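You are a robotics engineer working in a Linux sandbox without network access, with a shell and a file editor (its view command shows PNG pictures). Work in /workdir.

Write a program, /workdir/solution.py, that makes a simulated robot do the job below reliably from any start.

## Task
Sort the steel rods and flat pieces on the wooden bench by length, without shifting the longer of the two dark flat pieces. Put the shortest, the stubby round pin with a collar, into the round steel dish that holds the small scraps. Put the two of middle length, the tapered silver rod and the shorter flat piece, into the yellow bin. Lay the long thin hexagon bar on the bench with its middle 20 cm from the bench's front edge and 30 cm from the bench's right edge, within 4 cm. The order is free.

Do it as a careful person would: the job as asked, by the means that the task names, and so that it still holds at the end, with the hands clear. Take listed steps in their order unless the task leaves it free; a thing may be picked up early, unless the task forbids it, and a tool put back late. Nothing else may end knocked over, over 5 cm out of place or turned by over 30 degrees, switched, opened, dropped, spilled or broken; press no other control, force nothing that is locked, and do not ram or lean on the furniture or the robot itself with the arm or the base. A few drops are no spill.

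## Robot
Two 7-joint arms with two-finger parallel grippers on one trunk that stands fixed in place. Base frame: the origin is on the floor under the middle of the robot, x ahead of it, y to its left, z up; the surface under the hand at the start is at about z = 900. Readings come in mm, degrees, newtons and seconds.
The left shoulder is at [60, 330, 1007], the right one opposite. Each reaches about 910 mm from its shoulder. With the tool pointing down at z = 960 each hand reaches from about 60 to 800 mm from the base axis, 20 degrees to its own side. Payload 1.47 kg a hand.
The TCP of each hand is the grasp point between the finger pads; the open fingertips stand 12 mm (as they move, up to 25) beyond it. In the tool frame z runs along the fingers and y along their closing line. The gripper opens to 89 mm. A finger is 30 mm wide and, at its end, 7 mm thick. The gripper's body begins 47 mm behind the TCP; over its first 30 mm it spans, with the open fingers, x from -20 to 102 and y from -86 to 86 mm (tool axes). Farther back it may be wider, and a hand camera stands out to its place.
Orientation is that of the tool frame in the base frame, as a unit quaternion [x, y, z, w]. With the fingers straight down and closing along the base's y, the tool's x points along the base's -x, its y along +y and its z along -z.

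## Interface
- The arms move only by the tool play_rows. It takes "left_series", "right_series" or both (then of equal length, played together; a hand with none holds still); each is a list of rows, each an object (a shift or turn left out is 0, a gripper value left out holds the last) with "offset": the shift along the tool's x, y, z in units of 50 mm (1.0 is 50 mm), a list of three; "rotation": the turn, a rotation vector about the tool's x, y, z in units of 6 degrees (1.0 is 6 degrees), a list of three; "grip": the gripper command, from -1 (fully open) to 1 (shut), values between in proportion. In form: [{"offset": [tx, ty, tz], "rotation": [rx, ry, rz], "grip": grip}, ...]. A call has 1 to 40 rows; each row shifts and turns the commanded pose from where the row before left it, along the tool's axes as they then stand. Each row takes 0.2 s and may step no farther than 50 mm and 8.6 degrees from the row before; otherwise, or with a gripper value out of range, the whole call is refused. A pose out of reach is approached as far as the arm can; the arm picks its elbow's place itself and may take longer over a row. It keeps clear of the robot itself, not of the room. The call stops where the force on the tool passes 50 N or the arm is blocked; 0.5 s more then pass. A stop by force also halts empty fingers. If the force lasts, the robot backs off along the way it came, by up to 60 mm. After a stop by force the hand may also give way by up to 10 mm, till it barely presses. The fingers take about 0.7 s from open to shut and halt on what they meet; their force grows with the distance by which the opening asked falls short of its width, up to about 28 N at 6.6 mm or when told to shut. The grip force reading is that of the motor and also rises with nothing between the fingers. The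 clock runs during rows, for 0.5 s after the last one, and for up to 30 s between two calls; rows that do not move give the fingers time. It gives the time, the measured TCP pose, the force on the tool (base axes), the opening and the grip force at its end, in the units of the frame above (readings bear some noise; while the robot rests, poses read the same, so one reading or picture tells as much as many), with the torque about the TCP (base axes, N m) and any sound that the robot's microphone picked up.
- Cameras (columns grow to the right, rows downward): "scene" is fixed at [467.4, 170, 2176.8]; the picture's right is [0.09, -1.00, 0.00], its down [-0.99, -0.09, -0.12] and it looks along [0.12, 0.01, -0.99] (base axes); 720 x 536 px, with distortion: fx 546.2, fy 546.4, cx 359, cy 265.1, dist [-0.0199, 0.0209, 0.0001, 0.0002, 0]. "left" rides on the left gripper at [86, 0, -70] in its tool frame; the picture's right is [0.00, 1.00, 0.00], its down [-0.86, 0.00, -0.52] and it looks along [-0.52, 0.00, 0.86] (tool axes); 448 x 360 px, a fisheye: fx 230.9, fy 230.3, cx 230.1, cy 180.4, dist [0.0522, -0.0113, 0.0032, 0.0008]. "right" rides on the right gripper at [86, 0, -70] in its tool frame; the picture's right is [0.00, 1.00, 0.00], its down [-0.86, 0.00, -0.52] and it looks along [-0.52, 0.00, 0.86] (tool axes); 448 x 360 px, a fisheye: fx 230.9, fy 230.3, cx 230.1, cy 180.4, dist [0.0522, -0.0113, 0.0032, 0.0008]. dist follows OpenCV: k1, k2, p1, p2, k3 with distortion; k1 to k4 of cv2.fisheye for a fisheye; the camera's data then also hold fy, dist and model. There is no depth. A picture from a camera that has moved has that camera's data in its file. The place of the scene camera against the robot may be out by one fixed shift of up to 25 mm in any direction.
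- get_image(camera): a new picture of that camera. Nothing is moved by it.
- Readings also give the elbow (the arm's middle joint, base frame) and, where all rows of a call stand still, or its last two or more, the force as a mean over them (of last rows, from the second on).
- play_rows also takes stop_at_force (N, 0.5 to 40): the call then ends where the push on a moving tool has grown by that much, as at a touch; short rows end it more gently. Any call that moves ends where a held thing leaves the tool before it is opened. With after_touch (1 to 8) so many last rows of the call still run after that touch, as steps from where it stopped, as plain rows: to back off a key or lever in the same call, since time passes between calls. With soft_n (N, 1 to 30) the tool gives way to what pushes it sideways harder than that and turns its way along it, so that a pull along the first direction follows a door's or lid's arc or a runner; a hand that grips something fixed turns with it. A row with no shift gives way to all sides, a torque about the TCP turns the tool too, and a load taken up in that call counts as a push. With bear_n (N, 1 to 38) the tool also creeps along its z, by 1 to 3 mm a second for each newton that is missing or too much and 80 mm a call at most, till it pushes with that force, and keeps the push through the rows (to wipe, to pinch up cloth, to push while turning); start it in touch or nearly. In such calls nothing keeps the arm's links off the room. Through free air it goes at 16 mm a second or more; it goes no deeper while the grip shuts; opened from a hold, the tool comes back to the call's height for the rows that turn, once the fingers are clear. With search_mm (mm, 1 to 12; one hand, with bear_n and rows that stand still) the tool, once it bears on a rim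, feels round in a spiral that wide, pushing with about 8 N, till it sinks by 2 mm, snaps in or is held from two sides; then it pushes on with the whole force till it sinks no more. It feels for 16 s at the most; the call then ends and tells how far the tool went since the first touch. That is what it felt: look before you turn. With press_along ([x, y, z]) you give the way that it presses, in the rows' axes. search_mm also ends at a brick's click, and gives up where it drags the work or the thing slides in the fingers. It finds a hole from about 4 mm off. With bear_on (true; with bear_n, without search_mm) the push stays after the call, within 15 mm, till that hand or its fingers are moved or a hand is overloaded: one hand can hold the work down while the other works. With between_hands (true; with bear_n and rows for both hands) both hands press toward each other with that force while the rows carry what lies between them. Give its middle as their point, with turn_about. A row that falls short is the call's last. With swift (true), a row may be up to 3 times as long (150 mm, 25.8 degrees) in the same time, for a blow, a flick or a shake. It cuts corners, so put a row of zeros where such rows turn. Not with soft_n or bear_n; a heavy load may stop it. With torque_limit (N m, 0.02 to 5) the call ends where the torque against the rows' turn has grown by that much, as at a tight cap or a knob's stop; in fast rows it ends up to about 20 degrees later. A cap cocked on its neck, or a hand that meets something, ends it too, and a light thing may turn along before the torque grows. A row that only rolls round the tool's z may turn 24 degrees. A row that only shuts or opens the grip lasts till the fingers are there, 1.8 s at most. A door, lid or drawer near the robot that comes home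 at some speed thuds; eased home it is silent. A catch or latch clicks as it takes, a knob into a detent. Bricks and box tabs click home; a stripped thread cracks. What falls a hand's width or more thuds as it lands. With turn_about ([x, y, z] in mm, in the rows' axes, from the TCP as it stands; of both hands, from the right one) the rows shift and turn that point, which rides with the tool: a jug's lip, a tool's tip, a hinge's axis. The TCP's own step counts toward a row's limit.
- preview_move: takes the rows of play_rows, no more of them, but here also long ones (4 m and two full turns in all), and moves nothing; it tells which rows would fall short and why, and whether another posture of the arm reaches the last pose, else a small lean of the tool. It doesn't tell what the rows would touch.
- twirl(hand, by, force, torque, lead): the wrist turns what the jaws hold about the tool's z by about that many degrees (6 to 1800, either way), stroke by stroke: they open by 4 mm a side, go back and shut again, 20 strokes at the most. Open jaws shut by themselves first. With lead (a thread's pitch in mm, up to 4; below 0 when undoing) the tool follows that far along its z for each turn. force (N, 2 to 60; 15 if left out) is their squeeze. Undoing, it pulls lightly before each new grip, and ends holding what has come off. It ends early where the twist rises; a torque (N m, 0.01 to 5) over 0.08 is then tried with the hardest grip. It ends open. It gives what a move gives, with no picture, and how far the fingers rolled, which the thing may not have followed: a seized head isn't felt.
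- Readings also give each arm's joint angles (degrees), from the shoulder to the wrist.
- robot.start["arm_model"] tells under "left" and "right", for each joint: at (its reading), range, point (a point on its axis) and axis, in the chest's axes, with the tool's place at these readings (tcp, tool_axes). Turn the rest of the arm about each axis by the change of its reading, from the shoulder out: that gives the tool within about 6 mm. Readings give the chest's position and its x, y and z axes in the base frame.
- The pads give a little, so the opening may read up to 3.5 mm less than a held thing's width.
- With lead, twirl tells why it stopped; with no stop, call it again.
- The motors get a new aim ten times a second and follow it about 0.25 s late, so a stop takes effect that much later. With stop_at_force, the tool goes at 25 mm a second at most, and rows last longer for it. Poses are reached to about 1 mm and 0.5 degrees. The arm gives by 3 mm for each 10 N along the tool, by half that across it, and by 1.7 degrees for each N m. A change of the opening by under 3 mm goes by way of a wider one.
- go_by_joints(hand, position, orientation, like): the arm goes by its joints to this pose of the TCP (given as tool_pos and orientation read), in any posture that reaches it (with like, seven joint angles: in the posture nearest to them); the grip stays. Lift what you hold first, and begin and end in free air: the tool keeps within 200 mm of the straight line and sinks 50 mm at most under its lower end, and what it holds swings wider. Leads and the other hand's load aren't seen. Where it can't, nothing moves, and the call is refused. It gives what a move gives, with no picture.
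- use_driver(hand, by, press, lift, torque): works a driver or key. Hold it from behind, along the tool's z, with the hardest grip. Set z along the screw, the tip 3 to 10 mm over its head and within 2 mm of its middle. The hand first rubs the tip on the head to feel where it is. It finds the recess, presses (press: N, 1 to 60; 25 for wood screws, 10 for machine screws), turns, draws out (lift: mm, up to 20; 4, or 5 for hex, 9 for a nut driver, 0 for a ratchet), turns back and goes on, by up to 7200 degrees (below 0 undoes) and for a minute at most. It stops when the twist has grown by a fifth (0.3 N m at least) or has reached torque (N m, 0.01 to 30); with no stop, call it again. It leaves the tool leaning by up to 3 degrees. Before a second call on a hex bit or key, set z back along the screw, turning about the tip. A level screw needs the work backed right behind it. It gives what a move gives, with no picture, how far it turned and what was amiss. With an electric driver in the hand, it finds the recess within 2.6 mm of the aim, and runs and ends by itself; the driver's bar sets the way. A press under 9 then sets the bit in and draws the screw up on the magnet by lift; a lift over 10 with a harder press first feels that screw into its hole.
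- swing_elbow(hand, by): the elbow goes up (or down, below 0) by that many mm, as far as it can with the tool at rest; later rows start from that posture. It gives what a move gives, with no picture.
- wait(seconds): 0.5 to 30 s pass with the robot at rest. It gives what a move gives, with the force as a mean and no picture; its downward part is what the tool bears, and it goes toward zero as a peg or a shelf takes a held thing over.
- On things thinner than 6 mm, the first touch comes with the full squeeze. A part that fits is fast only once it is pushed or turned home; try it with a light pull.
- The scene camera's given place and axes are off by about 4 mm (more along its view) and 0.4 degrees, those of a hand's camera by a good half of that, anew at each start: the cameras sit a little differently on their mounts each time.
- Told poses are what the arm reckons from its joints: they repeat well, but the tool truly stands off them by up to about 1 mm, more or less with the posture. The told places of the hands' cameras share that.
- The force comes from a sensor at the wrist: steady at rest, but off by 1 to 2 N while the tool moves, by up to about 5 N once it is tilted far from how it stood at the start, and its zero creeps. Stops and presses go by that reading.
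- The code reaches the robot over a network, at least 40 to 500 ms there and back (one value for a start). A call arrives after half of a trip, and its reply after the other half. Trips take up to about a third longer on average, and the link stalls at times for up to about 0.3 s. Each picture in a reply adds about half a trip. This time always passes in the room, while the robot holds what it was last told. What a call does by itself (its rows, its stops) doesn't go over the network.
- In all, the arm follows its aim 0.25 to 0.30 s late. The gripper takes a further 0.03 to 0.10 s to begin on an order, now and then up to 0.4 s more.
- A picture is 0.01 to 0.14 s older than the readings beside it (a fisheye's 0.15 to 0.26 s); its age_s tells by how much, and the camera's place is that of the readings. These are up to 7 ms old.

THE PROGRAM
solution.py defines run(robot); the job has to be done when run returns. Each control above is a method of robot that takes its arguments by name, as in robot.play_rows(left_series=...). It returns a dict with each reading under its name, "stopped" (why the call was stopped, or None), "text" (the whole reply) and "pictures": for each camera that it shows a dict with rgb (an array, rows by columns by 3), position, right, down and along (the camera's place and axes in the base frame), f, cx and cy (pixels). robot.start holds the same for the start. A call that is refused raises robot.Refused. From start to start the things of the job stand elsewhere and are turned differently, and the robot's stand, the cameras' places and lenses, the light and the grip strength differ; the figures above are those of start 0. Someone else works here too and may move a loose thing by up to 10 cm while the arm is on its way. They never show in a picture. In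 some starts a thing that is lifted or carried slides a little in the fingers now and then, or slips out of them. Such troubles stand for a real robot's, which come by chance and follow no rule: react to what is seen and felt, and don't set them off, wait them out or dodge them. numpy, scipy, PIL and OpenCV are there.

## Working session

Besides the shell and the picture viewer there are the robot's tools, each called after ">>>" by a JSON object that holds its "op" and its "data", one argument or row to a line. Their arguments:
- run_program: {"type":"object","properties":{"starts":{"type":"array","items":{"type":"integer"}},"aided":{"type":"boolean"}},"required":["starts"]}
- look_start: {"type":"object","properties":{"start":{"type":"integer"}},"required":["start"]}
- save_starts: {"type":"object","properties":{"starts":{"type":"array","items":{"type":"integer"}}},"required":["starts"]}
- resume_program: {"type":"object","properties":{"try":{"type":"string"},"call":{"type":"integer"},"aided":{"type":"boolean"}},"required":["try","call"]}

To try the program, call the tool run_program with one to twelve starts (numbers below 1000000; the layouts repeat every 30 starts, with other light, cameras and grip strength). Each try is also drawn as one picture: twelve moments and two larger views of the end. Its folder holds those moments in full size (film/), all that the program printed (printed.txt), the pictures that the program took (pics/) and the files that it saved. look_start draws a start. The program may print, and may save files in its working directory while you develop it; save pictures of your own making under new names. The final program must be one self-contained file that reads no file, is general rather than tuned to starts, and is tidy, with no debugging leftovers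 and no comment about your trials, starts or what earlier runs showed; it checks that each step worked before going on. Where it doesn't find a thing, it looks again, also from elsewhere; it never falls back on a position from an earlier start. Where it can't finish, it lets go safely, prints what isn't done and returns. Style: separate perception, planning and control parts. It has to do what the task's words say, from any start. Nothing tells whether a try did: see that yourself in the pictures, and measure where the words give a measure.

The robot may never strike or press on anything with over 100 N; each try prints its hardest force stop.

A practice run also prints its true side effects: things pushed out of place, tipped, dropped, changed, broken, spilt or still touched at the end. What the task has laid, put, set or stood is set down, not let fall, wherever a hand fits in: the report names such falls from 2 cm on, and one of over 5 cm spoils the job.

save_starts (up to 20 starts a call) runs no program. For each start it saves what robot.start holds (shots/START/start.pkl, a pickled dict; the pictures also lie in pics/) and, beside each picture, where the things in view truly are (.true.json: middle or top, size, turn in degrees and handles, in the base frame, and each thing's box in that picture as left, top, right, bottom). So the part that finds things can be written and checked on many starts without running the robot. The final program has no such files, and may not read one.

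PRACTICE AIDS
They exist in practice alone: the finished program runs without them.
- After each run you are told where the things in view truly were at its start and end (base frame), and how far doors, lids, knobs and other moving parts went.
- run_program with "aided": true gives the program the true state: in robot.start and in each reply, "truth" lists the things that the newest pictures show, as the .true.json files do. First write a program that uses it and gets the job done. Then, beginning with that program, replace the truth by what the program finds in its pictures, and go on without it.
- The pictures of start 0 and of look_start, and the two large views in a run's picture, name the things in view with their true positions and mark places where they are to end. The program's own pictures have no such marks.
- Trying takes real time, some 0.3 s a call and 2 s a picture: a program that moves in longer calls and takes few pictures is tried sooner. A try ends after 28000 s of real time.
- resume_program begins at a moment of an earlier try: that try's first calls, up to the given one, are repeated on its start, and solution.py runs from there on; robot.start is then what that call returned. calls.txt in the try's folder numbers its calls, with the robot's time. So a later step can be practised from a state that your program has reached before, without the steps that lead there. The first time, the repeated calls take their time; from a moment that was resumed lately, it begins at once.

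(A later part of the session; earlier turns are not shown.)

```bash
cd /workdir; cp dev/src_v5/* src/; cat dev/build.sh; sh dev/build.sh; cmp solution.py /tmp/solution_v5.py && echo same; sed -n 1,420p solution.py
```

```text
#!/bin/bash
cd /workdir
python - <<'PY'
parts=[open(f'src/{p}.py').read().strip('\n') for p in ('p0_model','p1_perception','p2_plan','p3_control','p4_job')]
open('solution.py','w').write('\n\n\n'.join(parts)+'\n')
PY
python -c "import ast;ast.parse(open('/workdir/solution.py').read())"; wc solution.py
 1739 11056 90773 solution.py
same
"""Sort the steel pieces on the bench by length.

The collared pin is set in the scrap dish, the tapered rod and the shorter flat
piece are laid in the yellow bin, and the hexagon bar is laid at its measured place.

Parts: geometry and shapes, perception, planning, control, the job.
Units are millimetres, degrees and newtons; poses are 4 x 4 matrices in the base frame.
"""
from collections import Counter, namedtuple
from itertools import product

import cv2
import numpy as np
from scipy import ndimage
from scipy.spatial import ConvexHull
from scipy.spatial.transform import Rotation

# ======================================================================================
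# Geometry and shapes
# ======================================================================================

X, Y, Z = np.eye(3)
BENCH_Z = 900.0
BENCH_DEPTH, BENCH_LENGTH = 650.0, 1500.0
BAR_FROM_FRONT, BAR_FROM_RIGHT, BAR_TOLERANCE = 200.0, 300.0, 40.0
BIN_FLOOR, BIN_RIM, BIN_INNER_END = 4.0, 125.0, 112.0
DISH_FLOOR, DISH_RIM = 14.0, 42.0

PIN, ROD, SHORT_FLAT, HEX_BAR = "collared pin", "tapered rod", "shorter flat piece", "hexagon bar"
LONG_FLAT, BIN, DISH = "longer flat piece", "yellow bin", "scrap dish"


def shift(vector):
    pose = np.eye(4)
    pose[:3, 3] = vector
    return pose


def turn(axis, degrees):
    pose = np.eye(4)
    pose[:3, :3] = Rotation.from_rotvec(np.radians(degrees) * np.asarray(axis)).as_matrix()
    return pose


def inverse(pose):
    return np.linalg.inv(pose)


def carry(pose, points):
    """Points of a local frame, in the frame that the pose (or stack of poses) is given in."""
    return points @ np.swapaxes(pose[..., :3, :3], -1, -2) + pose[..., None, :3, 3]


def local(pose, points):
    """Points of the outer frame, in the pose's own frame."""
    return (points - pose[:3, 3]) @ pose[:3, :3]


def unit(vectors):
    return vectors / np.maximum(np.linalg.norm(vectors, axis=-1, keepdims=True), 1e-9)


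def bearing(vector):
    return np.degrees(np.arctan2(vector[..., 1], vector[..., 0]))


def wrapped(degrees):
    return (degrees + 180.0) % 360.0 - 180.0


def apart(a, b):
    """Distance and angle between two poses."""
    angle = Rotation.from_matrix(a[:3, :3].T @ b[:3, :3]).magnitude()
    return np.linalg.norm(a[:3, 3] - b[:3, 3]), np.degrees(angle)


def between(a, b, share):
    pose = a.copy()
    step = Rotation.from_matrix(a[:3, :3].T @ b[:3, :3]).as_rotvec()
    pose[:3, :3] = a[:3, :3] @ Rotation.from_rotvec(share * step).as_matrix()
    pose[:3, 3] += share * (b[:3, 3] - a[:3, 3])
    return pose


def line(a, b, count):
    return np.array([between(a, b, share) for share in np.linspace(0, 1, count)])


def tool_pose(position, heading, tilt=0.0):
    """Fingers down, camera toward the heading; a tilt swings the fingers toward it."""
    return shift(position) @ turn(Z, heading) @ turn(Y, -tilt) @ turn(X, 180)


class Shape:
    """A solid made of blocks (x0, x1, y0, y1, z0, z1) and rings round z (r0, r1, z0, z1)."""

    def __init__(self, blocks=(), rings=()):
        self.blocks = np.array(blocks, float).reshape(-1, 3, 2)
        self.rings = np.array(rings, float).reshape(-1, 2, 2)
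        hulls = list(self.blocks) + [[(-r, r), (-r, r), z] for (_, r), z in self.rings]
        self.low, self.high = np.min(hulls, axis=(0, 2)), np.max(hulls, axis=(0, 2))

    def distance(self, points):
        """Signed distance of points given in the shape's own frame."""
        polar = np.stack([np.hypot(points[:, 0], points[:, 1]), points[:, 2]], axis=1)
        nearest = np.full(len(points), np.inf)
        for parts, where in ((self.blocks, points), (self.rings, polar)):
            for part in parts:
                gap = np.maximum(part[:, 0] - where, where - part[:, 1])
                outside = np.linalg.norm(np.maximum(gap, 0), axis=1)
                nearest = np.minimum(nearest, outside + np.minimum(gap.max(axis=1), 0))
        return nearest

    def skin(self, spacing=16.0):
        """Points along the edges of all parts."""
        points = []
        for (x0, x1), ys, zs in self.blocks:
            points += product(np.linspace(x0, x1, int((x1 - x0) / spacing) + 2), ys, zs)
        for (_, r), (z0, z1) in self.rings:
            heights = np.linspace(z0, z1, int((z1 - z0) / spacing) + 2)
            for z, angle in product(heights, np.radians(np.arange(0, 360, 45))):
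                points.append((r * np.cos(angle), r * np.sin(angle), z))
        return np.array(points)


# Bars have their origin in the middle and x along them, the rod's x points to its tip.
# Pin, dish and bin have their origin under the middle, the bin's x points to its open front.
SHAPES = {
    PIN: Shape(rings=[(0, 22, 0, 8), (0, 12.5, 8, 88), (0, 18, 88, 108)]),
    ROD: Shape([(-90, -20, -16, 16, -14, 14), (-20, 90, -6, 6, -6, 6)]),
    SHORT_FLAT: Shape([(-110, 110, -15, 15, -5, 5)]),
    LONG_FLAT: Shape([(-150, 150, -22.5, 22.5, -4, 4)]),
    HEX_BAR: Shape([(-180, 180, -11, 11, -9.5, 9.5)]),
    DISH: Shape(rings=[(62, 75, 0, DISH_RIM)]),
    BIN: Shape([(-117, 115, 71, 75, 0, BIN_RIM), (-117, 115, -75, -71, 0, BIN_RIM),
                (-117, -BIN_INNER_END, -75, 75, 0, BIN_RIM), (BIN_INNER_END, 117, -75, 75, 0, 72),
                (BIN_INNER_END, 115, 60, 75, 0, BIN_RIM), (BIN_INNER_END, 115, -75, -60, 0, BIN_RIM)]),
}
COLLAR = SHAPES[PIN].high[0]
PIN_LYING = shift(20 * Z) @ turn(Y, 92) @ shift(-55 * Z)
FLAT_ON_EDGE = shift(15 * Z) @ turn(X, 90)
FLAT_LEANING = turn(X, 58) @ shift((0, 15, 5))      # on one long edge, past the point of balance
# Wall, shelf and peg hooks, from the front right corner of the bench top.
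FIXTURES = Shape([(BENCH_DEPTH, 800, -500, 2000, -100, 1200), (520, 700, 420, 970, 250, 274),
                  (515, 700, -100, 1600, 370, 1200)])

# Grip width, how far the fingers reach under the middle of the lying piece, weight, centre of mass.
Piece = namedtuple("Piece", "width depth weight centre")
PIECES = {
    PIN: Piece(25.0, 16.0, 4.6, 55.0 * Z),
    SHORT_FLAT: Piece(30.0, 10.0, 5.2, 0.0 * X),
    ROD: Piece(32.0, 11.0, 5.5, -42.0 * X),
    HEX_BAR: Piece(22.0, 9.0, 10.3, 0.0 * X),
}
EDGEWAYS = PIECES[SHORT_FLAT]._replace(width=10.0, depth=0.0)

FULL_OPENING = 88.8
CAMERA_MOUNT = np.array([86.0, 0.0, -70.0])
FINGERS, LINKAGE, BODY, LINKS, LOAD = range(5)


def upright(pose):
    return pose[2, 2] > 0.8


def settled(name, pose):
    """Where a piece comes to rest if it is let go leaning: the pin rights itself, the flat piece
    falls flat."""
    if name == PIN and upright(pose):
        return shift(pose[:3, 3] - COLLAR * np.hypot(*pose[:2, 2]) * Z)
    foot = pose @ inverse(FLAT_LEANING)
    return foot @ shift((0, 15, 5)) if name == SHORT_FLAT and foot[2, 2] > 0.97 else pose


def centre_of(name, pose):
    return carry(pose, PIECES[name].centre[None])[0]


def long_axis(name, pose):
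    return pose[:3, 2 if name == PIN else 0].copy()


def fingertip(opening):
    """How far the fingertips stand beyond the TCP; they ride on 55 mm links."""
    return np.sqrt(55.0 ** 2 - (opening / 2 - 8.9) ** 2) - 30.0


def hand_spheres(opening):
    """The gripper as rows of x, y, z, radius and group, in the tool frame."""
    tip, pad = fingertip(opening), opening / 2
    root = np.array([pad + 8, tip - 46])
    knuckle = np.array([46.5 + 0.41 * opening, -38 - 0.2 * opening - 0.0018 * opening ** 2])
    half = [(x, pad + 3.5, tip - z, 3.5, FINGERS) for x, z in product((-11.5, -4, 4, 11.5), (3.5, 9))]
    half += [(x, pad + 6, tip - z, 6, FINGERS) for x, z in product((-10, 0, 10), (17, 26, 35))]
    half += [(x, *(root + share * (knuckle - root)), 8 - 2 * share, LINKAGE)
             for x, share in product((-5, 5), (0, 0.33, 0.67, 1))]
    half += [(0, knuckle[0] - 10, knuckle[1] - 13, 8, LINKAGE)]
    half += [(x, y, -57, 10, LINKAGE) for x, y in product((-17, 17), (8, 25, 42))]
    half += [(0, 26, -75, 27, LINKAGE), (0, 18, -105, 34, LINKAGE), (0, 16, -135, 38, BODY)]
    middle = [(-44, 0, -98, 21, BODY), (-44, 0, -112, 21, BODY), (94, 0, -84, 20, BODY),
              (70, 0, -102, 8, BODY), (52, 0, -115, 8, BODY),
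              (0, 0, -175, 50, BODY), (0, 0, -215, 45, BODY), (0, 0, -255, 48, BODY)]
    return np.array(half + [(x, -y, *rest) for x, y, *rest in half] + middle, float)


class Layout:
    """What is known of the bench: its corner, the things on it and any other clutter."""

    def __init__(self):
        self.corner = None      # front right corner of the bench top
        self.poses = {}
        self.clutter = None     # (origin, cell size, grid of distances)

    def distance(self, points, without=(), horizon=70.0):
        """Distance of points from everything but the bench top, up to the horizon."""
        flat = points.reshape(-1, 3)
        nearest = np.full(len(flat), horizon)
        solids = [(SHAPES[name], pose) for name, pose in self.poses.items() if name not in without]
        if self.corner is not None:
            solids.append((FIXTURES, shift(self.corner)))
        for shape, pose in solids:
            own = local(pose, flat)
            near = np.all((own > shape.low - horizon) & (own < shape.high + horizon), axis=1)
            nearest[near] = np.minimum(nearest[near], shape.distance(own[near]))
        if self.clutter is not None:
            origin, cell, grid = self.clutter
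            where = ((flat - origin) / cell).T
            nearest = np.minimum(nearest, ndimage.map_coordinates(grid, where, order=1, cval=horizon))
        return nearest.reshape(points.shape[:-1])

    def bar_place(self):
        return self.corner + (BAR_FROM_FRONT, BAR_FROM_RIGHT, 0.0)

    def container(self, point):
        """The bin or the dish, if a point lies well within its walls."""
        if BIN in self.poses and np.all(np.abs(local(self.poses[BIN], point)) < (BIN_INNER_END, 71, BIN_RIM)):
            return BIN
        if DISH in self.poses and np.linalg.norm(local(self.poses[DISH], point)[:2]) < 50:
            return DISH
        return None

    def ground(self, point):
        """Height of the bench top or the container's floor under a point."""
        return BENCH_Z + {BIN: BIN_FLOOR, DISH: DISH_FLOOR, None: 0.0}[self.container(point)]

    def inside(self, name, container):
        return name in self.poses and self.container(centre_of(name, self.poses[name])) == container

    def sorted(self, name):
        if name == HEX_BAR:
            return name in self.poses and np.linalg.norm(
                self.poses[name][:2, 3] - self.bar_place()[:2]) < BAR_TOLERANCE / 2
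        return self.inside(name, DISH if name == PIN else BIN)


# ======================================================================================
# Perception
# ======================================================================================

def loft(rings, sides, axis=2):
    """Corners of a body whose sections, at (place, radius), are regular polygons."""
    angles = np.linspace(0, 2 * np.pi, sides, endpoint=False)
    corners = [(r * np.sin(a), r * np.cos(a), place) for place, r in rings for a in angles]
    return np.roll(corners, axis - 2, axis=1)


def slab(xs, ys, zs):
    return np.array(list(product(xs, ys, zs)), float)


def hand_parts(opening):
    """Corners of the parts of a gripper that its camera sees, the two fingertips first."""
    tip, pad = fingertip(opening) - 2.3, opening / 2
    parts = [slab((-15, 15), (pad, pad + 7), (tip - 34, tip)),
             slab((-14, 14), (pad, pad + 11), (tip - 44, tip - 15)),
             np.vstack([slab((-14, 14), (pad + 2, pad + 16), (tip - 48, tip - 36)),
                        slab((-10, 10), (20, 54 + 0.41 * opening), (-55, -38 - 0.2 * opening))])]
    return [part * (1, sign, 1) for part in parts for sign in (1, -1)] + [slab((-30, 21), (-50, 50), (-70, -47))]


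def blur(image, sigma):
    return cv2.GaussianBlur(image, (0, 0), sigma)


def sample(image, pixels):
    """Values of an image at a list or a grid of pixel places."""
    places = pixels.reshape(len(pixels), -1, 2).astype(np.float32)
    return cv2.remap(image, places, None, cv2.INTER_LINEAR).reshape(pixels.shape[:-1] + image.shape[2:])


class Outline:
    """The visible form of a thing: convex parts, and points along their edges. The first part
    of a hollow thing hides nothing."""

    def __init__(self, *parts, spacing=4.0, hollow=False):
        self.parts, self.hollow = parts, hollow
        hulls = [ConvexHull(part) for part in parts]
        self.faces = [np.unique(hull.equations.round(5), axis=0) for hull in hulls[hollow:]]
        edges = []
        for hull in hulls:
            for face, neighbours in enumerate(hull.neighbors):
                for other in neighbours[neighbours > face]:
                    normals = hull.equations[[face, other], :3]
                    if normals[0] @ normals[1] < 0.9999:
                        a, b = hull.points[np.intersect1d(*hull.simplices[[face, other]])]
                        count = int(np.linalg.norm(b - a) / spacing) + 1
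                        edges += [(a + (i + 0.5) / count * (b - a), (b - a) / count, *normals)
                                  for i in range(count)]
        self.points, self.steps, self.left, self.right = np.swapaxes(edges, 0, 1)
        self.sharp = (self.left * self.right).sum(axis=1) < 0.7
        self.middle = (self.points.min(axis=0) + self.points.max(axis=0)) / 2
        self.radius = np.linalg.norm(self.points - self.middle, axis=1).max() + 2

    def hides(self, eye, points):
        """Which points lie behind or within the thing; all is given in its own frame."""
        hidden = np.zeros(len(points), bool)
        near_by = np.linalg.norm(np.cross(unit(points - eye), self.middle - eye), axis=1) < self.radius
        for faces in self.faces if near_by.any() else ():
            near = faces[:, :3] @ eye + faces[:, 3] + 0.2
            far = points[near_by] @ faces[:, :3].T + faces[:, 3] + 0.2
            crossing = near / (near - far + 1e-12)
            enter = np.where(near > 0, np.where(far > 0, 2.0, crossing), 0.0).max(axis=1)
            hidden[near_by] |= enter < np.where((near <= 0) & (far > 0), crossing, 1.0).min(axis=1)
        return hidden

    def edges(self, eye):
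        """Points, steps and weights of the edges that show from a place in the thing's own frame.
        A crease counts less than a silhouette."""
        left, right = ((unit(eye - self.points) * normals).sum(axis=1) for normals in (self.left, self.right))
        weights = np.where(left * right < 0, 1.0, self.sharp * np.clip(np.minimum(left, right), 0, 0.4))
        shown = np.flatnonzero(weights)
        if len(self.parts) > 1:
            shown = shown[~self.hides(eye, self.points[shown])]
        return self.points[shown], self.steps[shown], weights[shown]


OUTLINES = {
    PIN: Outline(loft([(0, 22), (8, 22), (12, 12.5)], 20), loft([(10, 12.5), (90, 12.5)], 20),
                 loft([(88, 18), (103, 18), (107, 11), (109, 2)], 20)),
    ROD: Outline(loft([(-90, 15.5), (-20, 15.5)], 6, axis=0), loft([(-21, 6.6), (90, 5.4)], 12, axis=0)),
    SHORT_FLAT: Outline(slab((-110, 110), (-14.6, 14.6), (-5, 5))),
    LONG_FLAT: Outline(slab((-150, 150), (-22.5, 22.5), (-4, 4))),
    HEX_BAR: Outline(loft([(-180, 11), (180, 11)], 6, axis=0)),
    DISH: Outline(loft([(0, 62), (DISH_RIM, 75)], 32), loft([(DISH_FLOOR - 1, 60), (DISH_FLOOR, 62)], 32),
                  hollow=True),
    BIN: Outline(*(slab((-113, 115), (70 * side, 73 * side), (0, BIN_RIM)) for side in (1, -1)),
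                 *(slab((112, 117), (62.5 * side, 72 * side), (1, BIN_RIM)) for side in (1, -1)),
                 slab((-113, -110), (-73, 73), (0, BIN_RIM)), slab((113, 117), (-72, 72), (0, 69)),
                 slab((-112, 115), (-72, 72), (0.5, 1.5)), spacing=6.0),
}

# How a thing may rest on the bench, and how it is then looked for from above: its pose before it
# is turned and shifted, the span of turns that differ, the heights at which groups of its parts
# show, the play of the fit (three shifts, three turns), and other poses that look much the same.
Posture = namedtuple("Posture", "rest span levels play variants")
LYING, STANDING, LEANING = (20, 20, 6, 0, 4, 10), (20, 20, 0, 0, 0, 0), (8, 8, 2, 0, 2, 6)


def propped(half_length):
    """With either end resting on something."""
    return [shift(0.36 * half_length * Z) @ turn(Y, slope) for slope in (-21, 21)]


POSTURES = {
    BIN: [Posture(np.eye(4), 180, [(BIN_RIM, [0, 1])], (30, 30, 1, 0, 0, 15), [turn(Z, 180)])],
    LONG_FLAT: [Posture(shift(4 * Z), 180, [(8, [0])], (20, 20, 0, 0, 0, 10), [])],
    DISH: [Posture(np.eye(4), 1, [(DISH_RIM, [0]), (DISH_FLOOR, [1])], STANDING, [])],
    HEX_BAR: [Posture(shift(9.5 * Z), 180, [(14, [0])], LYING, [])],
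    SHORT_FLAT: [Posture(shift(5 * Z), 180, [(14, [0])], LYING, propped(110)),
                 Posture(FLAT_ON_EDGE, 180, [(30, [0])], LYING, [])],
    ROD: [Posture(shift(14 * Z), 360, [(14, [0]), (14, [1])], LYING, propped(90))],
    PIN: [Posture(np.eye(4), 1, [(103, [2]), (8, [0])], STANDING, []),
          Posture(PIN_LYING, 360, [(22, [0]), (22, [1]), (22, [2])], LYING, propped(60))],
}

# How a load may move between the pads: slides and swings to try, the play of the fit, how much each
# millimetre and degree speak against such a move, and the gain in support that proves it.
Slack = namedtuple("Slack", "slides swings play doubts gain")
PIN_SLACK = Slack(range(-42, 13, 6), range(-24, 25, 6), (3, 1, 3, 1, 3, 1), (0.02, 0.04), 0.20)
BAR_SLACK = Slack(range(-24, 25, 8), (-8, 0, 8), (3, 1, 3, 1, 1, 1), (0.16, 0.08), 0.28)


class View:
    """A picture of a hand's camera, in the measures that set steel and yellow apart from wood."""

    def __init__(self, picture, side, tool, width):
        self.side, self.tool, self.width = side, tool, width
        self.eye = self.told_eye = np.array(picture["position"], float)
        self.axes = unit(np.array([picture[key] for key in ("right", "down", "along")], float))
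        self.focal = np.array([picture["f"], picture["fy"]])
        self.centre = np.array([picture["cx"], picture["cy"]])
        self.lens = np.r_[picture["dist"][::-1], 1.0]
        rgb = picture["rgb"].astype(np.float32)
        red, green, blue = np.moveaxis(np.log(blur(rgb, 1.0) + 5), 2, 0)
        warmth = red - blue
        self.warmth = warmth - np.median(warmth[(warmth > 0.58) & (warmth < 1.0)])
        light = np.log(blur(rgb[..., 1], 0.7) + 8)
        grey = np.where(self.warmth < -1.0, np.float32(-1), np.clip((-self.warmth - 0.06) / 0.18, 0, 1))
        yellow = np.clip((green - blue - 0.72) / 0.4, 0, 1)
        # Two measures in units of a clear edge, and how much the colour is that of the material;
        # below zero it is one that the material never shows.
        self.layers = {"steel": np.dstack([light / 0.3, np.minimum(self.warmth, 0.6) / 0.08, grey]),
                       "yellow": np.dstack([0 * light, yellow / 0.25, yellow])}
        self.open = np.ones(light.shape, np.float32)

    def pixels(self, points):
        seen = (points - self.eye) @ self.axes.T
        across = np.hypot(seen[..., 0], seen[..., 1]) + 1e-9
        angle = np.arctan2(across, seen[..., 2])
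        stretch = angle * np.polyval(self.lens, np.minimum(angle, 1.6) ** 2) / across
        return self.centre + self.focal * seen[..., :2] * stretch[..., None]

    def without(self, solids, margin):
        """The open part of the picture, less some convex solids given by their corners."""
        mask = np.ones_like(self.open)
        for corners in solids:
            rays = unit(corners - self.eye)
            middle = unit(rays.mean(axis=0))
            if middle @ self.axes[2] > 0:
                plane = (rays / np.maximum(rays @ middle, 0.05)[:, None]) @ self.axes[:2].T
```

>>> {"op": "run_program", "data": {
  "starts": [98,99,200,201,202,203,204,205,206,207,226,233]
}}

```text
start 98: the program ran to its end; ended at 330 s after 173 calls; force stops 0; side effects: none; picture: runs/040_start98/film.png
truly, at the start (base frame, mm): locating pin middle [542.0, 262.0, 955.0], turned -180.0 degrees; scrap dish middle [729.0, 136.0, 921.0], turned 155.0 degrees; drift pin middle [299.0, 163.0, 914.0], turned -37.0 degrees; offcut bin middle [392.0, 482.0, 962.0], turned -3.0 degrees; sawn flat bar middle [453.0, -41.0, 912.0], turned -90.0 degrees; hexagon bar middle [420.0, -190.0, 910.0], turned -180.0 degrees; fitting bench top top [525.0, -70.0, 900.0], turned -90.0 degrees; flat bar middle [420.0, -10.0, 904.0], turned -180.0 degrees
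truly, at the end (base frame, mm): locating pin middle [730.0, 137.0, 969.0], turned 168.0 degrees; scrap dish middle [729.0, 136.0, 921.0], turned 155.0 degrees; drift pin middle [396.0, 486.0, 928.0], turned 87.0 degrees; offcut bin middle [394.0, 485.0, 962.0], turned -3.0 degrees; sawn flat bar middle [395.0, 486.0, 909.0], turned -93.0 degrees; hexagon bar middle [402.0, -400.0, 910.0], turned 135.0 degrees; fitting bench top top [525.0, -70.0, 900.0], turned -90.0 degrees; flat bar middle [420.0, -10.0, 904.0], turned -180.0 degrees; vice jaw middle [205.0, 670.0, 970.0], slid to -0.0 (shut 0.0, open 80.0); vice screw bar middle [130.0, 670.0, 946.0], turned to -0.0 degrees (shut 0.0, open 200.0)
truly, parts that move: vice jaw slides from 0 (shut) to 80 (open) mm: -0 at the start, -0 to -0 on the way, -0 at the end; vice screw bar turns from 0 (shut) to 200 (open) degrees: -0 at the start, -0 to -0 on the way, -0 at the end
Done: the collared pin is at its goal.
Done: the shorter flat piece is at its goal.
Done: the tapered rod is at its goal.
Done: the hexagon bar is at its goal.

start 99: the program ran to its end; ended at 370 s after 174 calls; force stops 0; side effects: none; picture: runs/040_start99/film.png
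truly, at the start (base frame, mm): locating pin middle [760.0, 270.0, 955.0], turned 67.0 degrees; scrap dish middle [909.0, 163.0, 921.0], turned 153.0 degrees; drift pin middle [430.0, -21.0, 914.0], turned -176.0 degrees; offcut bin middle [525.0, 480.0, 962.0], turned 151.0 degrees; sawn flat bar middle [603.0, 59.0, 912.0], turned -90.0 degrees; hexagon bar middle [595.0, -206.0, 910.0], turned -48.0 degrees; fitting bench top top [675.0, 30.0, 900.0], turned -90.0 degrees; flat bar middle [570.0, 90.0, 904.0], turned 180.0 degrees; vice jaw middle [355.0, 770.0, 970.0], slid to -0.0 (shut 0.0, open 80.0); vice screw bar middle [280.0, 770.0, 946.0], turned to -0.0 degrees (shut 0.0, open 200.0)
truly, at the end (base frame, mm): locating pin middle [908.0, 163.0, 969.0], turned 72.0 degrees; scrap dish middle [909.0, 163.0, 921.0], turned 153.0 degrees; drift pin middle [528.0, 473.0, 928.0], turned -119.0 degrees; offcut bin middle [526.0, 476.0, 962.0], turned 150.0 degrees; sawn flat bar middle [528.0, 475.0, 909.0], turned 61.0 degrees; hexagon bar middle [545.0, -298.0, 910.0], turned -48.0 degrees; fitting bench top top [675.0, 30.0, 900.0], turned -90.0 degrees; flat bar middle [570.0, 90.0, 904.0], turned 180.0 degrees; vice jaw middle [355.0, 770.0, 970.0], slid to -0.0 (shut 0.0, open 80.0); vice screw bar middle [280.0, 770.0, 946.0], turned to -0.0 degrees (shut 0.0, open 200.0)
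truly, parts that move: vice jaw slides from 0 (shut) to 80 (open) mm: -0 at the start, -0 to -0 on the way, -0 at the end; vice screw bar turns from 0 (shut) to 200 (open) degrees: -0 at the start, -0 to -0 on the way, -0 at the end
Done: the collared pin is at its goal.
Done: the shorter flat piece is at its goal.
Done: the tapered rod is at its goal.
Done: the hexagon bar is at its goal.

start 200: the program ran to its end; ended at 405 s after 190 calls; force stops 0; side effects: none; picture: runs/040_start200/film.png
truly, at the start (base frame, mm): locating pin middle [563.0, 244.0, 955.0], turned 101.0 degrees; scrap dish middle [735.0, 140.0, 921.0], turned -174.0 degrees; drift pin middle [410.0, 299.0, 914.0], turned 149.0 degrees; offcut bin middle [381.0, 515.0, 962.0], turned 38.0 degrees; sawn flat bar middle [453.0, 59.0, 912.0], turned -90.0 degrees; hexagon bar middle [420.0, -90.0, 910.0], turned 180.0 degrees; fitting bench top top [525.0, 30.0, 900.0], turned -90.0 degrees; flat bar middle [420.0, 90.0, 904.0], turned 180.0 degrees; lid middle [700.0, -10.0, 1019.0], turned 180.0 degrees
truly, at the end (base frame, mm): locating pin middle [733.0, 139.0, 969.0], turned 77.0 degrees; scrap dish middle [735.0, 140.0, 921.0], turned -174.0 degrees; drift pin middle [381.0, 518.0, 928.0], turned 128.0 degrees; offcut bin middle [382.0, 516.0, 962.0], turned 38.0 degrees; sawn flat bar middle [384.0, 517.0, 909.0], turned -52.0 degrees; hexagon bar middle [401.0, -301.0, 910.0], turned 135.0 degrees; fitting bench top top [525.0, 30.0, 900.0], turned -90.0 degrees; flat bar middle [420.0, 90.0, 904.0], turned 180.0 degrees; vice jaw middle [205.0, 770.0, 970.0], slid to -0.0 (shut 0.0, open 80.0); vice screw bar middle [130.0, 770.0, 946.0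], turned to -0.0 degrees (shut 0.0, open 200.0)
truly, parts that move: vice jaw slides from 0 (shut) to 80 (open) mm: -0 at the start, -0 to -0 on the way, -0 at the end; vice screw bar turns from 0 (shut) to 200 (open) degrees: -0 at the start, -0 to -0 on the way, -0 at the end
Done: the collared pin is at its goal.
Done: the shorter flat piece is at its goal.
Done: the tapered rod is at its goal.
Done: the hexagon bar is at its goal.

start 201: the program ran to its end; ended at 516 s after 270 calls; force stops 0; side effects: none; picture: runs/040_start201/film.png
truly, at the start (base frame, mm): locating pin middle [658.0, 170.0, 955.0], turned -68.0 degrees; scrap dish middle [797.0, 130.0, 921.0], turned -163.0 degrees; drift pin middle [430.0, 173.0, 914.0], turned 0.0 degrees; offcut bin middle [485.0, 364.0, 962.0], turned 49.0 degrees; sawn flat bar middle [503.0, 9.0, 912.0], turned -90.0 degrees; hexagon bar middle [470.0, -140.0, 910.0], turned 180.0 degrees; fitting bench top top [575.0, -20.0, 900.0], turned -90.0 degrees; flat bar middle [470.0, 40.0, 904.0], turned 180.0 degrees
truly, at the end (base frame, mm): locating pin middle [796.0, 131.0, 969.0], turned -81.0 degrees; scrap dish middle [797.0, 130.0, 921.0], turned -163.0 degrees; drift pin middle [497.0, 374.0, 928.0], turned 138.0 degrees; offcut bin middle [488.0, 365.0, 962.0], turned 49.0 degrees; sawn flat bar middle [490.0, 366.0, 909.0], turned -41.0 degrees; hexagon bar middle [450.0, -348.0, 910.0], turned -135.0 degrees; fitting bench top top [575.0, -20.0, 900.0], turned -90.0 degrees; flat bar middle [470.0, 40.0, 904.0], turned 180.0 degrees; vice jaw middle [255.0, 720.0, 970.0], slid to -0.0 (shut 0.0, open 80.0); vice screw bar middle [180.0, 720.0, 946.0], turned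 to -0.0 degrees (shut 0.0, open 200.0)
truly, parts that move: vice jaw slides from 0 (shut) to 80 (open) mm: -0 at the start, -0 to -0 on the way, -0 at the end; vice screw bar turns from 0 (shut) to 200 (open) degrees: -0 at the start, -0 to -0 on the way, -0 at the end
Looking again: the yellow bin is not where it was.
Done: the collared pin is at its goal.
Done: the shorter flat piece is at its goal.
Done: the tapered rod is at its goal.
Done: the hexagon bar is at its goal.

start 202: the program ran to its end; ended at 619 s after 330 calls; force stops 0; side effects: none; picture: runs/040_start202/film.png
truly, at the start (base frame, mm): locating pin middle [527.0, 323.0, 955.0], turned 11.0 degrees; scrap dish middle [853.0, 174.0, 921.0], turned -133.0 degrees; drift pin middle [345.0, 241.0, 914.0], turned 88.0 degrees; offcut bin middle [555.0, 518.0, 962.0], turned 11.0 degrees; sawn flat bar middle [553.0, 59.0, 912.0], turned -90.0 degrees; hexagon bar middle [520.0, -90.0, 910.0], turned 180.0 degrees; fitting bench top top [625.0, 30.0, 900.0], turned -90.0 degrees; flat bar middle [520.0, 90.0, 904.0], turned 180.0 degrees
truly, at the end (base frame, mm): locating pin middle [855.0, 172.0, 942.0], turned 83.0 degrees; scrap dish middle [853.0, 174.0, 921.0], turned -133.0 degrees; drift pin middle [564.0, 520.0, 928.0], turned 101.0 degrees; offcut bin middle [560.0, 519.0, 962.0], turned 12.0 degrees; sawn flat bar middle [563.0, 521.0, 909.0], turned -79.0 degrees; hexagon bar middle [497.0, -297.0, 910.0], turned 135.0 degrees; fitting bench top top [625.0, 30.0, 900.0], turned -90.0 degrees; flat bar middle [520.0, 90.0, 904.0], turned 180.0 degrees; vice jaw middle [305.0, 770.0, 970.0], slid to -0.0 (shut 0.0, open 80.0); vice screw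 bar middle [230.0, 770.0, 946.0], turned to -0.0 degrees (shut 0.0, open 200.0)
truly, parts that move: vice jaw slides from 0 (shut) to 80 (open) mm: -0 at the start, -0 to -0 on the way, -0 at the end; vice screw bar turns from 0 (shut) to 200 (open) degrees: -0 at the start, -0 to -0 on the way, -0 at the end
Looking again: the collared pin has slipped from the fingers.
Looking again: the shorter flat piece is not where it was.
Looking again: the tapered rod has slipped from the fingers.
Done: the collared pin is at its goal.
Done: the shorter flat piece is at its goal.
Done: the tapered rod is at its goal.
Done: the hexagon bar is at its goal.

start 203: the program ran to its end; ended at 677 s after 352 calls; force stops 0; side effects: none; picture: runs/040_start203/film.png
truly, at the start (base frame, mm): locating pin middle [769.0, 152.0, 955.0], turned 86.0 degrees; scrap dish middle [933.0, 196.0, 921.0], turned 179.0 degrees; drift pin middle [504.0, -89.0, 914.0], turned 179.0 degrees; offcut bin middle [581.0, 432.0, 962.0], turned -37.0 degrees; sawn flat bar middle [653.0, 9.0, 912.0], turned -90.0 degrees; hexagon bar middle [620.0, -140.0, 910.0], turned 180.0 degrees; fitting bench top top [725.0, -20.0, 900.0], turned -90.0 degrees; flat bar middle [620.0, 40.0, 904.0], turned 180.0 degrees
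truly, at the end (base frame, mm): locating pin middle [933.0, 195.0, 969.0], turned 84.0 degrees; scrap dish middle [933.0, 196.0, 921.0], turned 179.0 degrees; drift pin middle [589.0, 438.0, 918.0], turned 53.0 degrees; offcut bin middle [585.0, 434.0, 962.0], turned -36.0 degrees; sawn flat bar middle [585.0, 436.0, 936.0], turned 54.0 degrees; hexagon bar middle [598.0, -353.0, 910.0], turned -135.0 degrees; fitting bench top top [725.0, -20.0, 900.0], turned -90.0 degrees; flat bar middle [620.0, 40.0, 904.0], turned 180.0 degrees; vice screw bar middle [330.0, 720.0, 946.0], turned to -0.0 degrees (shut 0.0, open 200.0); vice jaw middle [405.0, 720.0, 970.0], slid to -0.0 (shut 0.0, open 80.0)
truly, parts that move: vice screw bar turns from 0 (shut) to 200 (open) degrees: -0 at the start, -0 to -0 on the way, -0 at the end; vice jaw slides from 0 (shut) to 80 (open) mm: -0 at the start, -0 to -0 on the way, -0 at the end
Looking again: the shorter flat piece is not where it was.
Looking again: the tapered rod has slipped from the fingers.
Looking again: the tapered rod has slipped from the fingers.
Done: the collared pin is at its goal.
Done: the shorter flat piece is at its goal.
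Done: the tapered rod is at its goal.
Done: the hexagon bar is at its goal.

start 204: the program ran to its end; ended at 479 s after 263 calls; force stops 0; side effects: none; picture: runs/040_start204/film.png
truly, at the start (base frame, mm): locating pin middle [589.0, 273.0, 955.0], turned 177.0 degrees; scrap dish middle [756.0, 153.0, 921.0], turned -108.0 degrees; drift pin middle [474.0, 379.0, 914.0], turned 46.0 degrees; offcut bin middle [432.0, 596.0, 962.0], turned -92.0 degrees; sawn flat bar middle [453.0, 59.0, 912.0], turned -90.0 degrees; hexagon bar middle [420.0, -90.0, 910.0], turned 180.0 degrees; fitting bench top top [525.0, 30.0, 900.0], turned -90.0 degrees; flat bar middle [420.0, 90.0, 904.0], turned 180.0 degrees; lid middle [700.0, -10.0, 1019.0], turned 180.0 degrees
truly, at the end (base frame, mm): locating pin middle [756.0, 152.0, 969.0], turned -173.0 degrees; scrap dish middle [756.0, 153.0, 921.0], turned -108.0 degrees; drift pin middle [430.0, 601.0, 928.0], turned -3.0 degrees; offcut bin middle [432.0, 599.0, 962.0], turned -92.0 degrees; sawn flat bar middle [432.0, 602.0, 909.0], turned 178.0 degrees; hexagon bar middle [404.0, -297.0, 910.0], turned -135.0 degrees; fitting bench top top [525.0, 30.0, 900.0], turned -90.0 degrees; flat bar middle [420.0, 90.0, 904.0], turned 180.0 degrees; vice jaw middle [205.0, 770.0, 970.0], slid to -0.0 (shut 0.0, open 80.0); vice screw bar middle [130.0, 770.0, 946.0], turned to -0.0 degrees (shut 0.0, open 200.0)
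truly, parts that move: vice jaw slides from 0 (shut) to 80 (open) mm: -0 at the start, -0 to -0 on the way, -0 at the end; vice screw bar turns from 0 (shut) to 200 (open) degrees: -0 at the start, -0 to -0 on the way, -0 at the end; left fitting bench drawer slides from 0 (shut) to 415 (open) mm: 0 at the start, 0 to 0 on the way, 0 at the end; right fitting bench drawer slides from 0 (shut) to 415 (open) mm: 0 at the start, 0 to 0 on the way, 0 at the end
Looking again: the hexagon bar has slipped from the fingers.
Looking again: the shorter flat piece is not where it was.
Done: the collared pin is at its goal.
Done: the shorter flat piece is at its goal.
Done: the tapered rod is at its goal.
Done: the hexagon bar is at its goal.

start 205: the program ran to its end; ended at 324 s after 180 calls; force stops 0; side effects: none; picture: runs/040_start205/film.png
truly, at the start (base frame, mm): locating pin middle [696.0, 18.0, 955.0], turned -98.0 degrees; scrap dish middle [848.0, 188.0, 921.0], turned -40.0 degrees; drift pin middle [599.0, 269.0, 914.0], turned 8.0 degrees; offcut bin middle [555.0, 474.0, 962.0], turned -148.0 degrees; sawn flat bar middle [553.0, 59.0, 912.0], turned -90.0 degrees; hexagon bar middle [511.0, -187.0, 910.0], turned 91.0 degrees; fitting bench top top [625.0, 30.0, 900.0], turned -90.0 degrees; flat bar middle [520.0, 90.0, 904.0], turned 180.0 degrees
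truly, at the end (base frame, mm): locating pin middle [845.0, 188.0, 969.0], turned -71.0 degrees; scrap dish middle [848.0, 188.0, 921.0], turned -40.0 degrees; drift pin middle [556.0, 470.0, 928.0], turned -59.0 degrees; offcut bin middle [555.0, 473.0, 962.0], turned -148.0 degrees; sawn flat bar middle [554.0, 473.0, 909.0], turned 122.0 degrees; hexagon bar middle [499.0, -299.0, 910.0], turned 91.0 degrees; fitting bench top top [625.0, 30.0, 900.0], turned -90.0 degrees; flat bar middle [520.0, 90.0, 904.0], turned 180.0 degrees; vice jaw middle [305.0, 770.0, 970.0], slid to -0.0 (shut 0.0, open 80.0); vice screw bar middle [230.0, 770.0, 946.0], turned to -0.0 degrees (shut 0.0, open 200.0)
truly, parts that move: vice jaw slides from 0 (shut) to 80 (open) mm: -0 at the start, -0 to -0 on the way, -0 at the end; vice screw bar turns from 0 (shut) to 200 (open) degrees: -0 at the start, -0 to -0 on the way, -0 at the end
Done: the collared pin is at its goal.
Done: the shorter flat piece is at its goal.
Done: the tapered rod is at its goal.
Done: the hexagon bar is at its goal.

start 206: the program ran to its end; ended at 425 s after 213 calls; force stops 0; side effects: none; picture: runs/040_start206/film.png
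truly, at the start (base frame, mm): locating pin middle [809.0, 326.0, 955.0], turned 4.0 degrees; scrap dish middle [775.0, 146.0, 921.0], turned 178.0 degrees; drift pin middle [628.0, 271.0, 914.0], turned 91.0 degrees; offcut bin middle [385.0, 493.0, 962.0], turned 174.0 degrees; sawn flat bar middle [553.0, 59.0, 912.0], turned -90.0 degrees; hexagon bar middle [520.0, -90.0, 910.0], turned 180.0 degrees; fitting bench top top [625.0, 30.0, 900.0], turned -90.0 degrees; flat bar middle [520.0, 90.0, 904.0], turned 180.0 degrees
truly, at the end (base frame, mm): locating pin middle [773.0, 146.0, 969.0], turned -27.0 degrees; scrap dish middle [775.0, 146.0, 921.0], turned 178.0 degrees; drift pin middle [384.0, 498.0, 928.0], turned 83.0 degrees; offcut bin middle [384.0, 491.0, 962.0], turned 174.0 degrees; sawn flat bar middle [382.0, 491.0, 909.0], turned 84.0 degrees; hexagon bar middle [499.0, -297.0, 910.0], turned 135.0 degrees; fitting bench top top [625.0, 30.0, 900.0], turned -90.0 degrees; flat bar middle [520.0, 90.0, 904.0], turned 180.0 degrees; vice jaw middle [305.0, 770.0, 970.0], slid to -0.0 (shut 0.0, open 80.0); vice screw bar middle [230.0, 770.0, 946.0], turned to -0.0 degrees (shut 0.0, open 200.0)
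truly, parts that move: vice jaw slides from 0 (shut) to 80 (open) mm: -0 at the start, -0 to -0 on the way, -0 at the end; vice screw bar turns from 0 (shut) to 200 (open) degrees: -0 at the start, -0 to -0 on the way, -0 at the end
Looking again: the shorter flat piece was not met as planned.
Done: the collared pin is at its goal.
Done: the shorter flat piece is at its goal.
Done: the tapered rod is at its goal.
Done: the hexagon bar is at its goal.

start 207: the program ran to its end; ended at 477 s after 233 calls; force stops 0; side effects: none; picture: runs/040_start207/film.png
truly, at the start (base frame, mm): locating pin middle [647.0, 102.0, 955.0], turned 73.0 degrees; scrap dish middle [901.0, 57.0, 921.0], turned 109.0 degrees; drift pin middle [431.0, -194.0, 914.0], turned -177.0 degrees; offcut bin middle [613.0, 289.0, 962.0], turned 25.0 degrees; sawn flat bar middle [603.0, -91.0, 912.0], turned -90.0 degrees; hexagon bar middle [570.0, -240.0, 910.0], turned -180.0 degrees; fitting bench top top [675.0, -120.0, 900.0], turned -90.0 degrees; flat bar middle [570.0, -60.0, 904.0], turned -180.0 degrees
truly, at the end (base frame, mm): locating pin middle [902.0, 56.0, 969.0], turned 38.0 degrees; scrap dish middle [901.0, 57.0, 921.0], turned 109.0 degrees; drift pin middle [613.0, 292.0, 928.0], turned 114.0 degrees; offcut bin middle [615.0, 290.0, 962.0], turned 25.0 degrees; sawn flat bar middle [617.0, 291.0, 909.0], turned -66.0 degrees; hexagon bar middle [546.0, -447.0, 910.0], turned -135.0 degrees; fitting bench top top [675.0, -120.0, 900.0], turned -90.0 degrees; flat bar middle [570.0, -60.0, 904.0], turned -180.0 degrees; vice jaw middle [355.0, 620.0, 970.0], slid to -0.0 (shut 0.0, open 80.0); vice screw bar middle [280.0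, 620.0, 946.0], turned to -0.0 degrees (shut 0.0, open 200.0)
truly, parts that move: vice jaw slides from 0 (shut) to 80 (open) mm: -0 at the start, -0 to -0 on the way, -0 at the end; vice screw bar turns from 0 (shut) to 200 (open) degrees: -0 at the start, -0 to -0 on the way, -0 at the end
Looking again: the tapered rod does not sit well in the fingers.
Done: the collared pin is at its goal.
Done: the shorter flat piece is at its goal.
Done: the tapered rod is at its goal.
Done: the hexagon bar is at its goal.

start 226: the program ran to its end; ended at 353 s after 169 calls; force stops 0; side effects: none; picture: runs/040_start226/film.png
truly, at the start (base frame, mm): locating pin middle [710.0, 57.0, 955.0], turned -84.0 degrees; scrap dish middle [865.0, 189.0, 921.0], turned -32.0 degrees; drift pin middle [453.0, 221.0, 914.0], turned 10.0 degrees; offcut bin middle [438.0, 425.0, 962.0], turned -34.0 degrees; sawn flat bar middle [553.0, 59.0, 912.0], turned -90.0 degrees; hexagon bar middle [520.0, -90.0, 910.0], turned -180.0 degrees; fitting bench top top [625.0, 30.0, 900.0], turned -90.0 degrees; flat bar middle [520.0, 90.0, 904.0], turned -180.0 degrees
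truly, at the end (base frame, mm): locating pin middle [863.0, 190.0, 969.0], turned -84.0 degrees; scrap dish middle [865.0, 189.0, 921.0], turned -32.0 degrees; drift pin middle [439.0, 424.0, 928.0], turned 56.0 degrees; offcut bin middle [441.0, 427.0, 962.0], turned -34.0 degrees; sawn flat bar middle [444.0, 426.0, 909.0], turned -124.0 degrees; hexagon bar middle [498.0, -297.0, 910.0], turned 135.0 degrees; fitting bench top top [625.0, 30.0, 900.0], turned -90.0 degrees; flat bar middle [520.0, 90.0, 904.0], turned -180.0 degrees; vice jaw middle [305.0, 770.0, 970.0], slid to -0.0 (shut 0.0, open 80.0); vice screw bar middle [230.0, 770.0, 946.0], turned to -0.0 degrees (shut 0.0, open 200.0)
truly, parts that move: vice jaw slides from 0 (shut) to 80 (open) mm: -0 at the start, -0 to -0 on the way, -0 at the end; vice screw bar turns from 0 (shut) to 200 (open) degrees: -0 at the start, -0 to -0 on the way, -0 at the end
Done: the collared pin is at its goal.
Done: the shorter flat piece is at its goal.
Done: the tapered rod is at its goal.
Done: the hexagon bar is at its goal.

start 233: the program ran to its end; ended at 471 s after 223 calls; force stops 0; side effects: none; picture: runs/040_start233/film.png
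truly, at the start (base frame, mm): locating pin middle [769.0, 152.0, 955.0], turned 86.0 degrees; scrap dish middle [933.0, 196.0, 921.0], turned 179.0 degrees; drift pin middle [504.0, -89.0, 914.0], turned 179.0 degrees; offcut bin middle [581.0, 432.0, 962.0], turned -37.0 degrees; sawn flat bar middle [653.0, 9.0, 912.0], turned -90.0 degrees; hexagon bar middle [620.0, -140.0, 910.0], turned 180.0 degrees; fitting bench top top [725.0, -20.0, 900.0], turned -90.0 degrees; flat bar middle [620.0, 40.0, 904.0], turned 180.0 degrees
truly, at the end (base frame, mm): locating pin middle [934.0, 197.0, 969.0], turned 88.0 degrees; scrap dish middle [933.0, 196.0, 921.0], turned 179.0 degrees; drift pin middle [580.0, 433.0, 928.0], turned 53.0 degrees; offcut bin middle [581.0, 433.0, 962.0], turned -37.0 degrees; sawn flat bar middle [581.0, 435.0, 909.0], turned 53.0 degrees; hexagon bar middle [596.0, -349.0, 910.0], turned -135.0 degrees; fitting bench top top [725.0, -20.0, 900.0], turned -90.0 degrees; flat bar middle [620.0, 40.0, 904.0], turned 180.0 degrees; vice screw bar middle [330.0, 720.0, 946.0], turned to -0.0 degrees (shut 0.0, open 200.0); vice jaw middle [405.0, 720.0, 970.0], slid to -0.0 (shut 0.0, open 80.0)
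truly, parts that move: vice screw bar turns from 0 (shut) to 200 (open) degrees: -0 at the start, -0 to -0 on the way, -0 at the end; vice jaw slides from 0 (shut) to 80 (open) mm: -0 at the start, -0 to -0 on the way, -0 at the end
Looking again: the shorter flat piece has slipped from the fingers.
Done: the collared pin is at its goal.
Done: the shorter flat piece is at its goal.
Done: the tapered rod is at its goal.
Done: the hexagon bar is at its goal.
```

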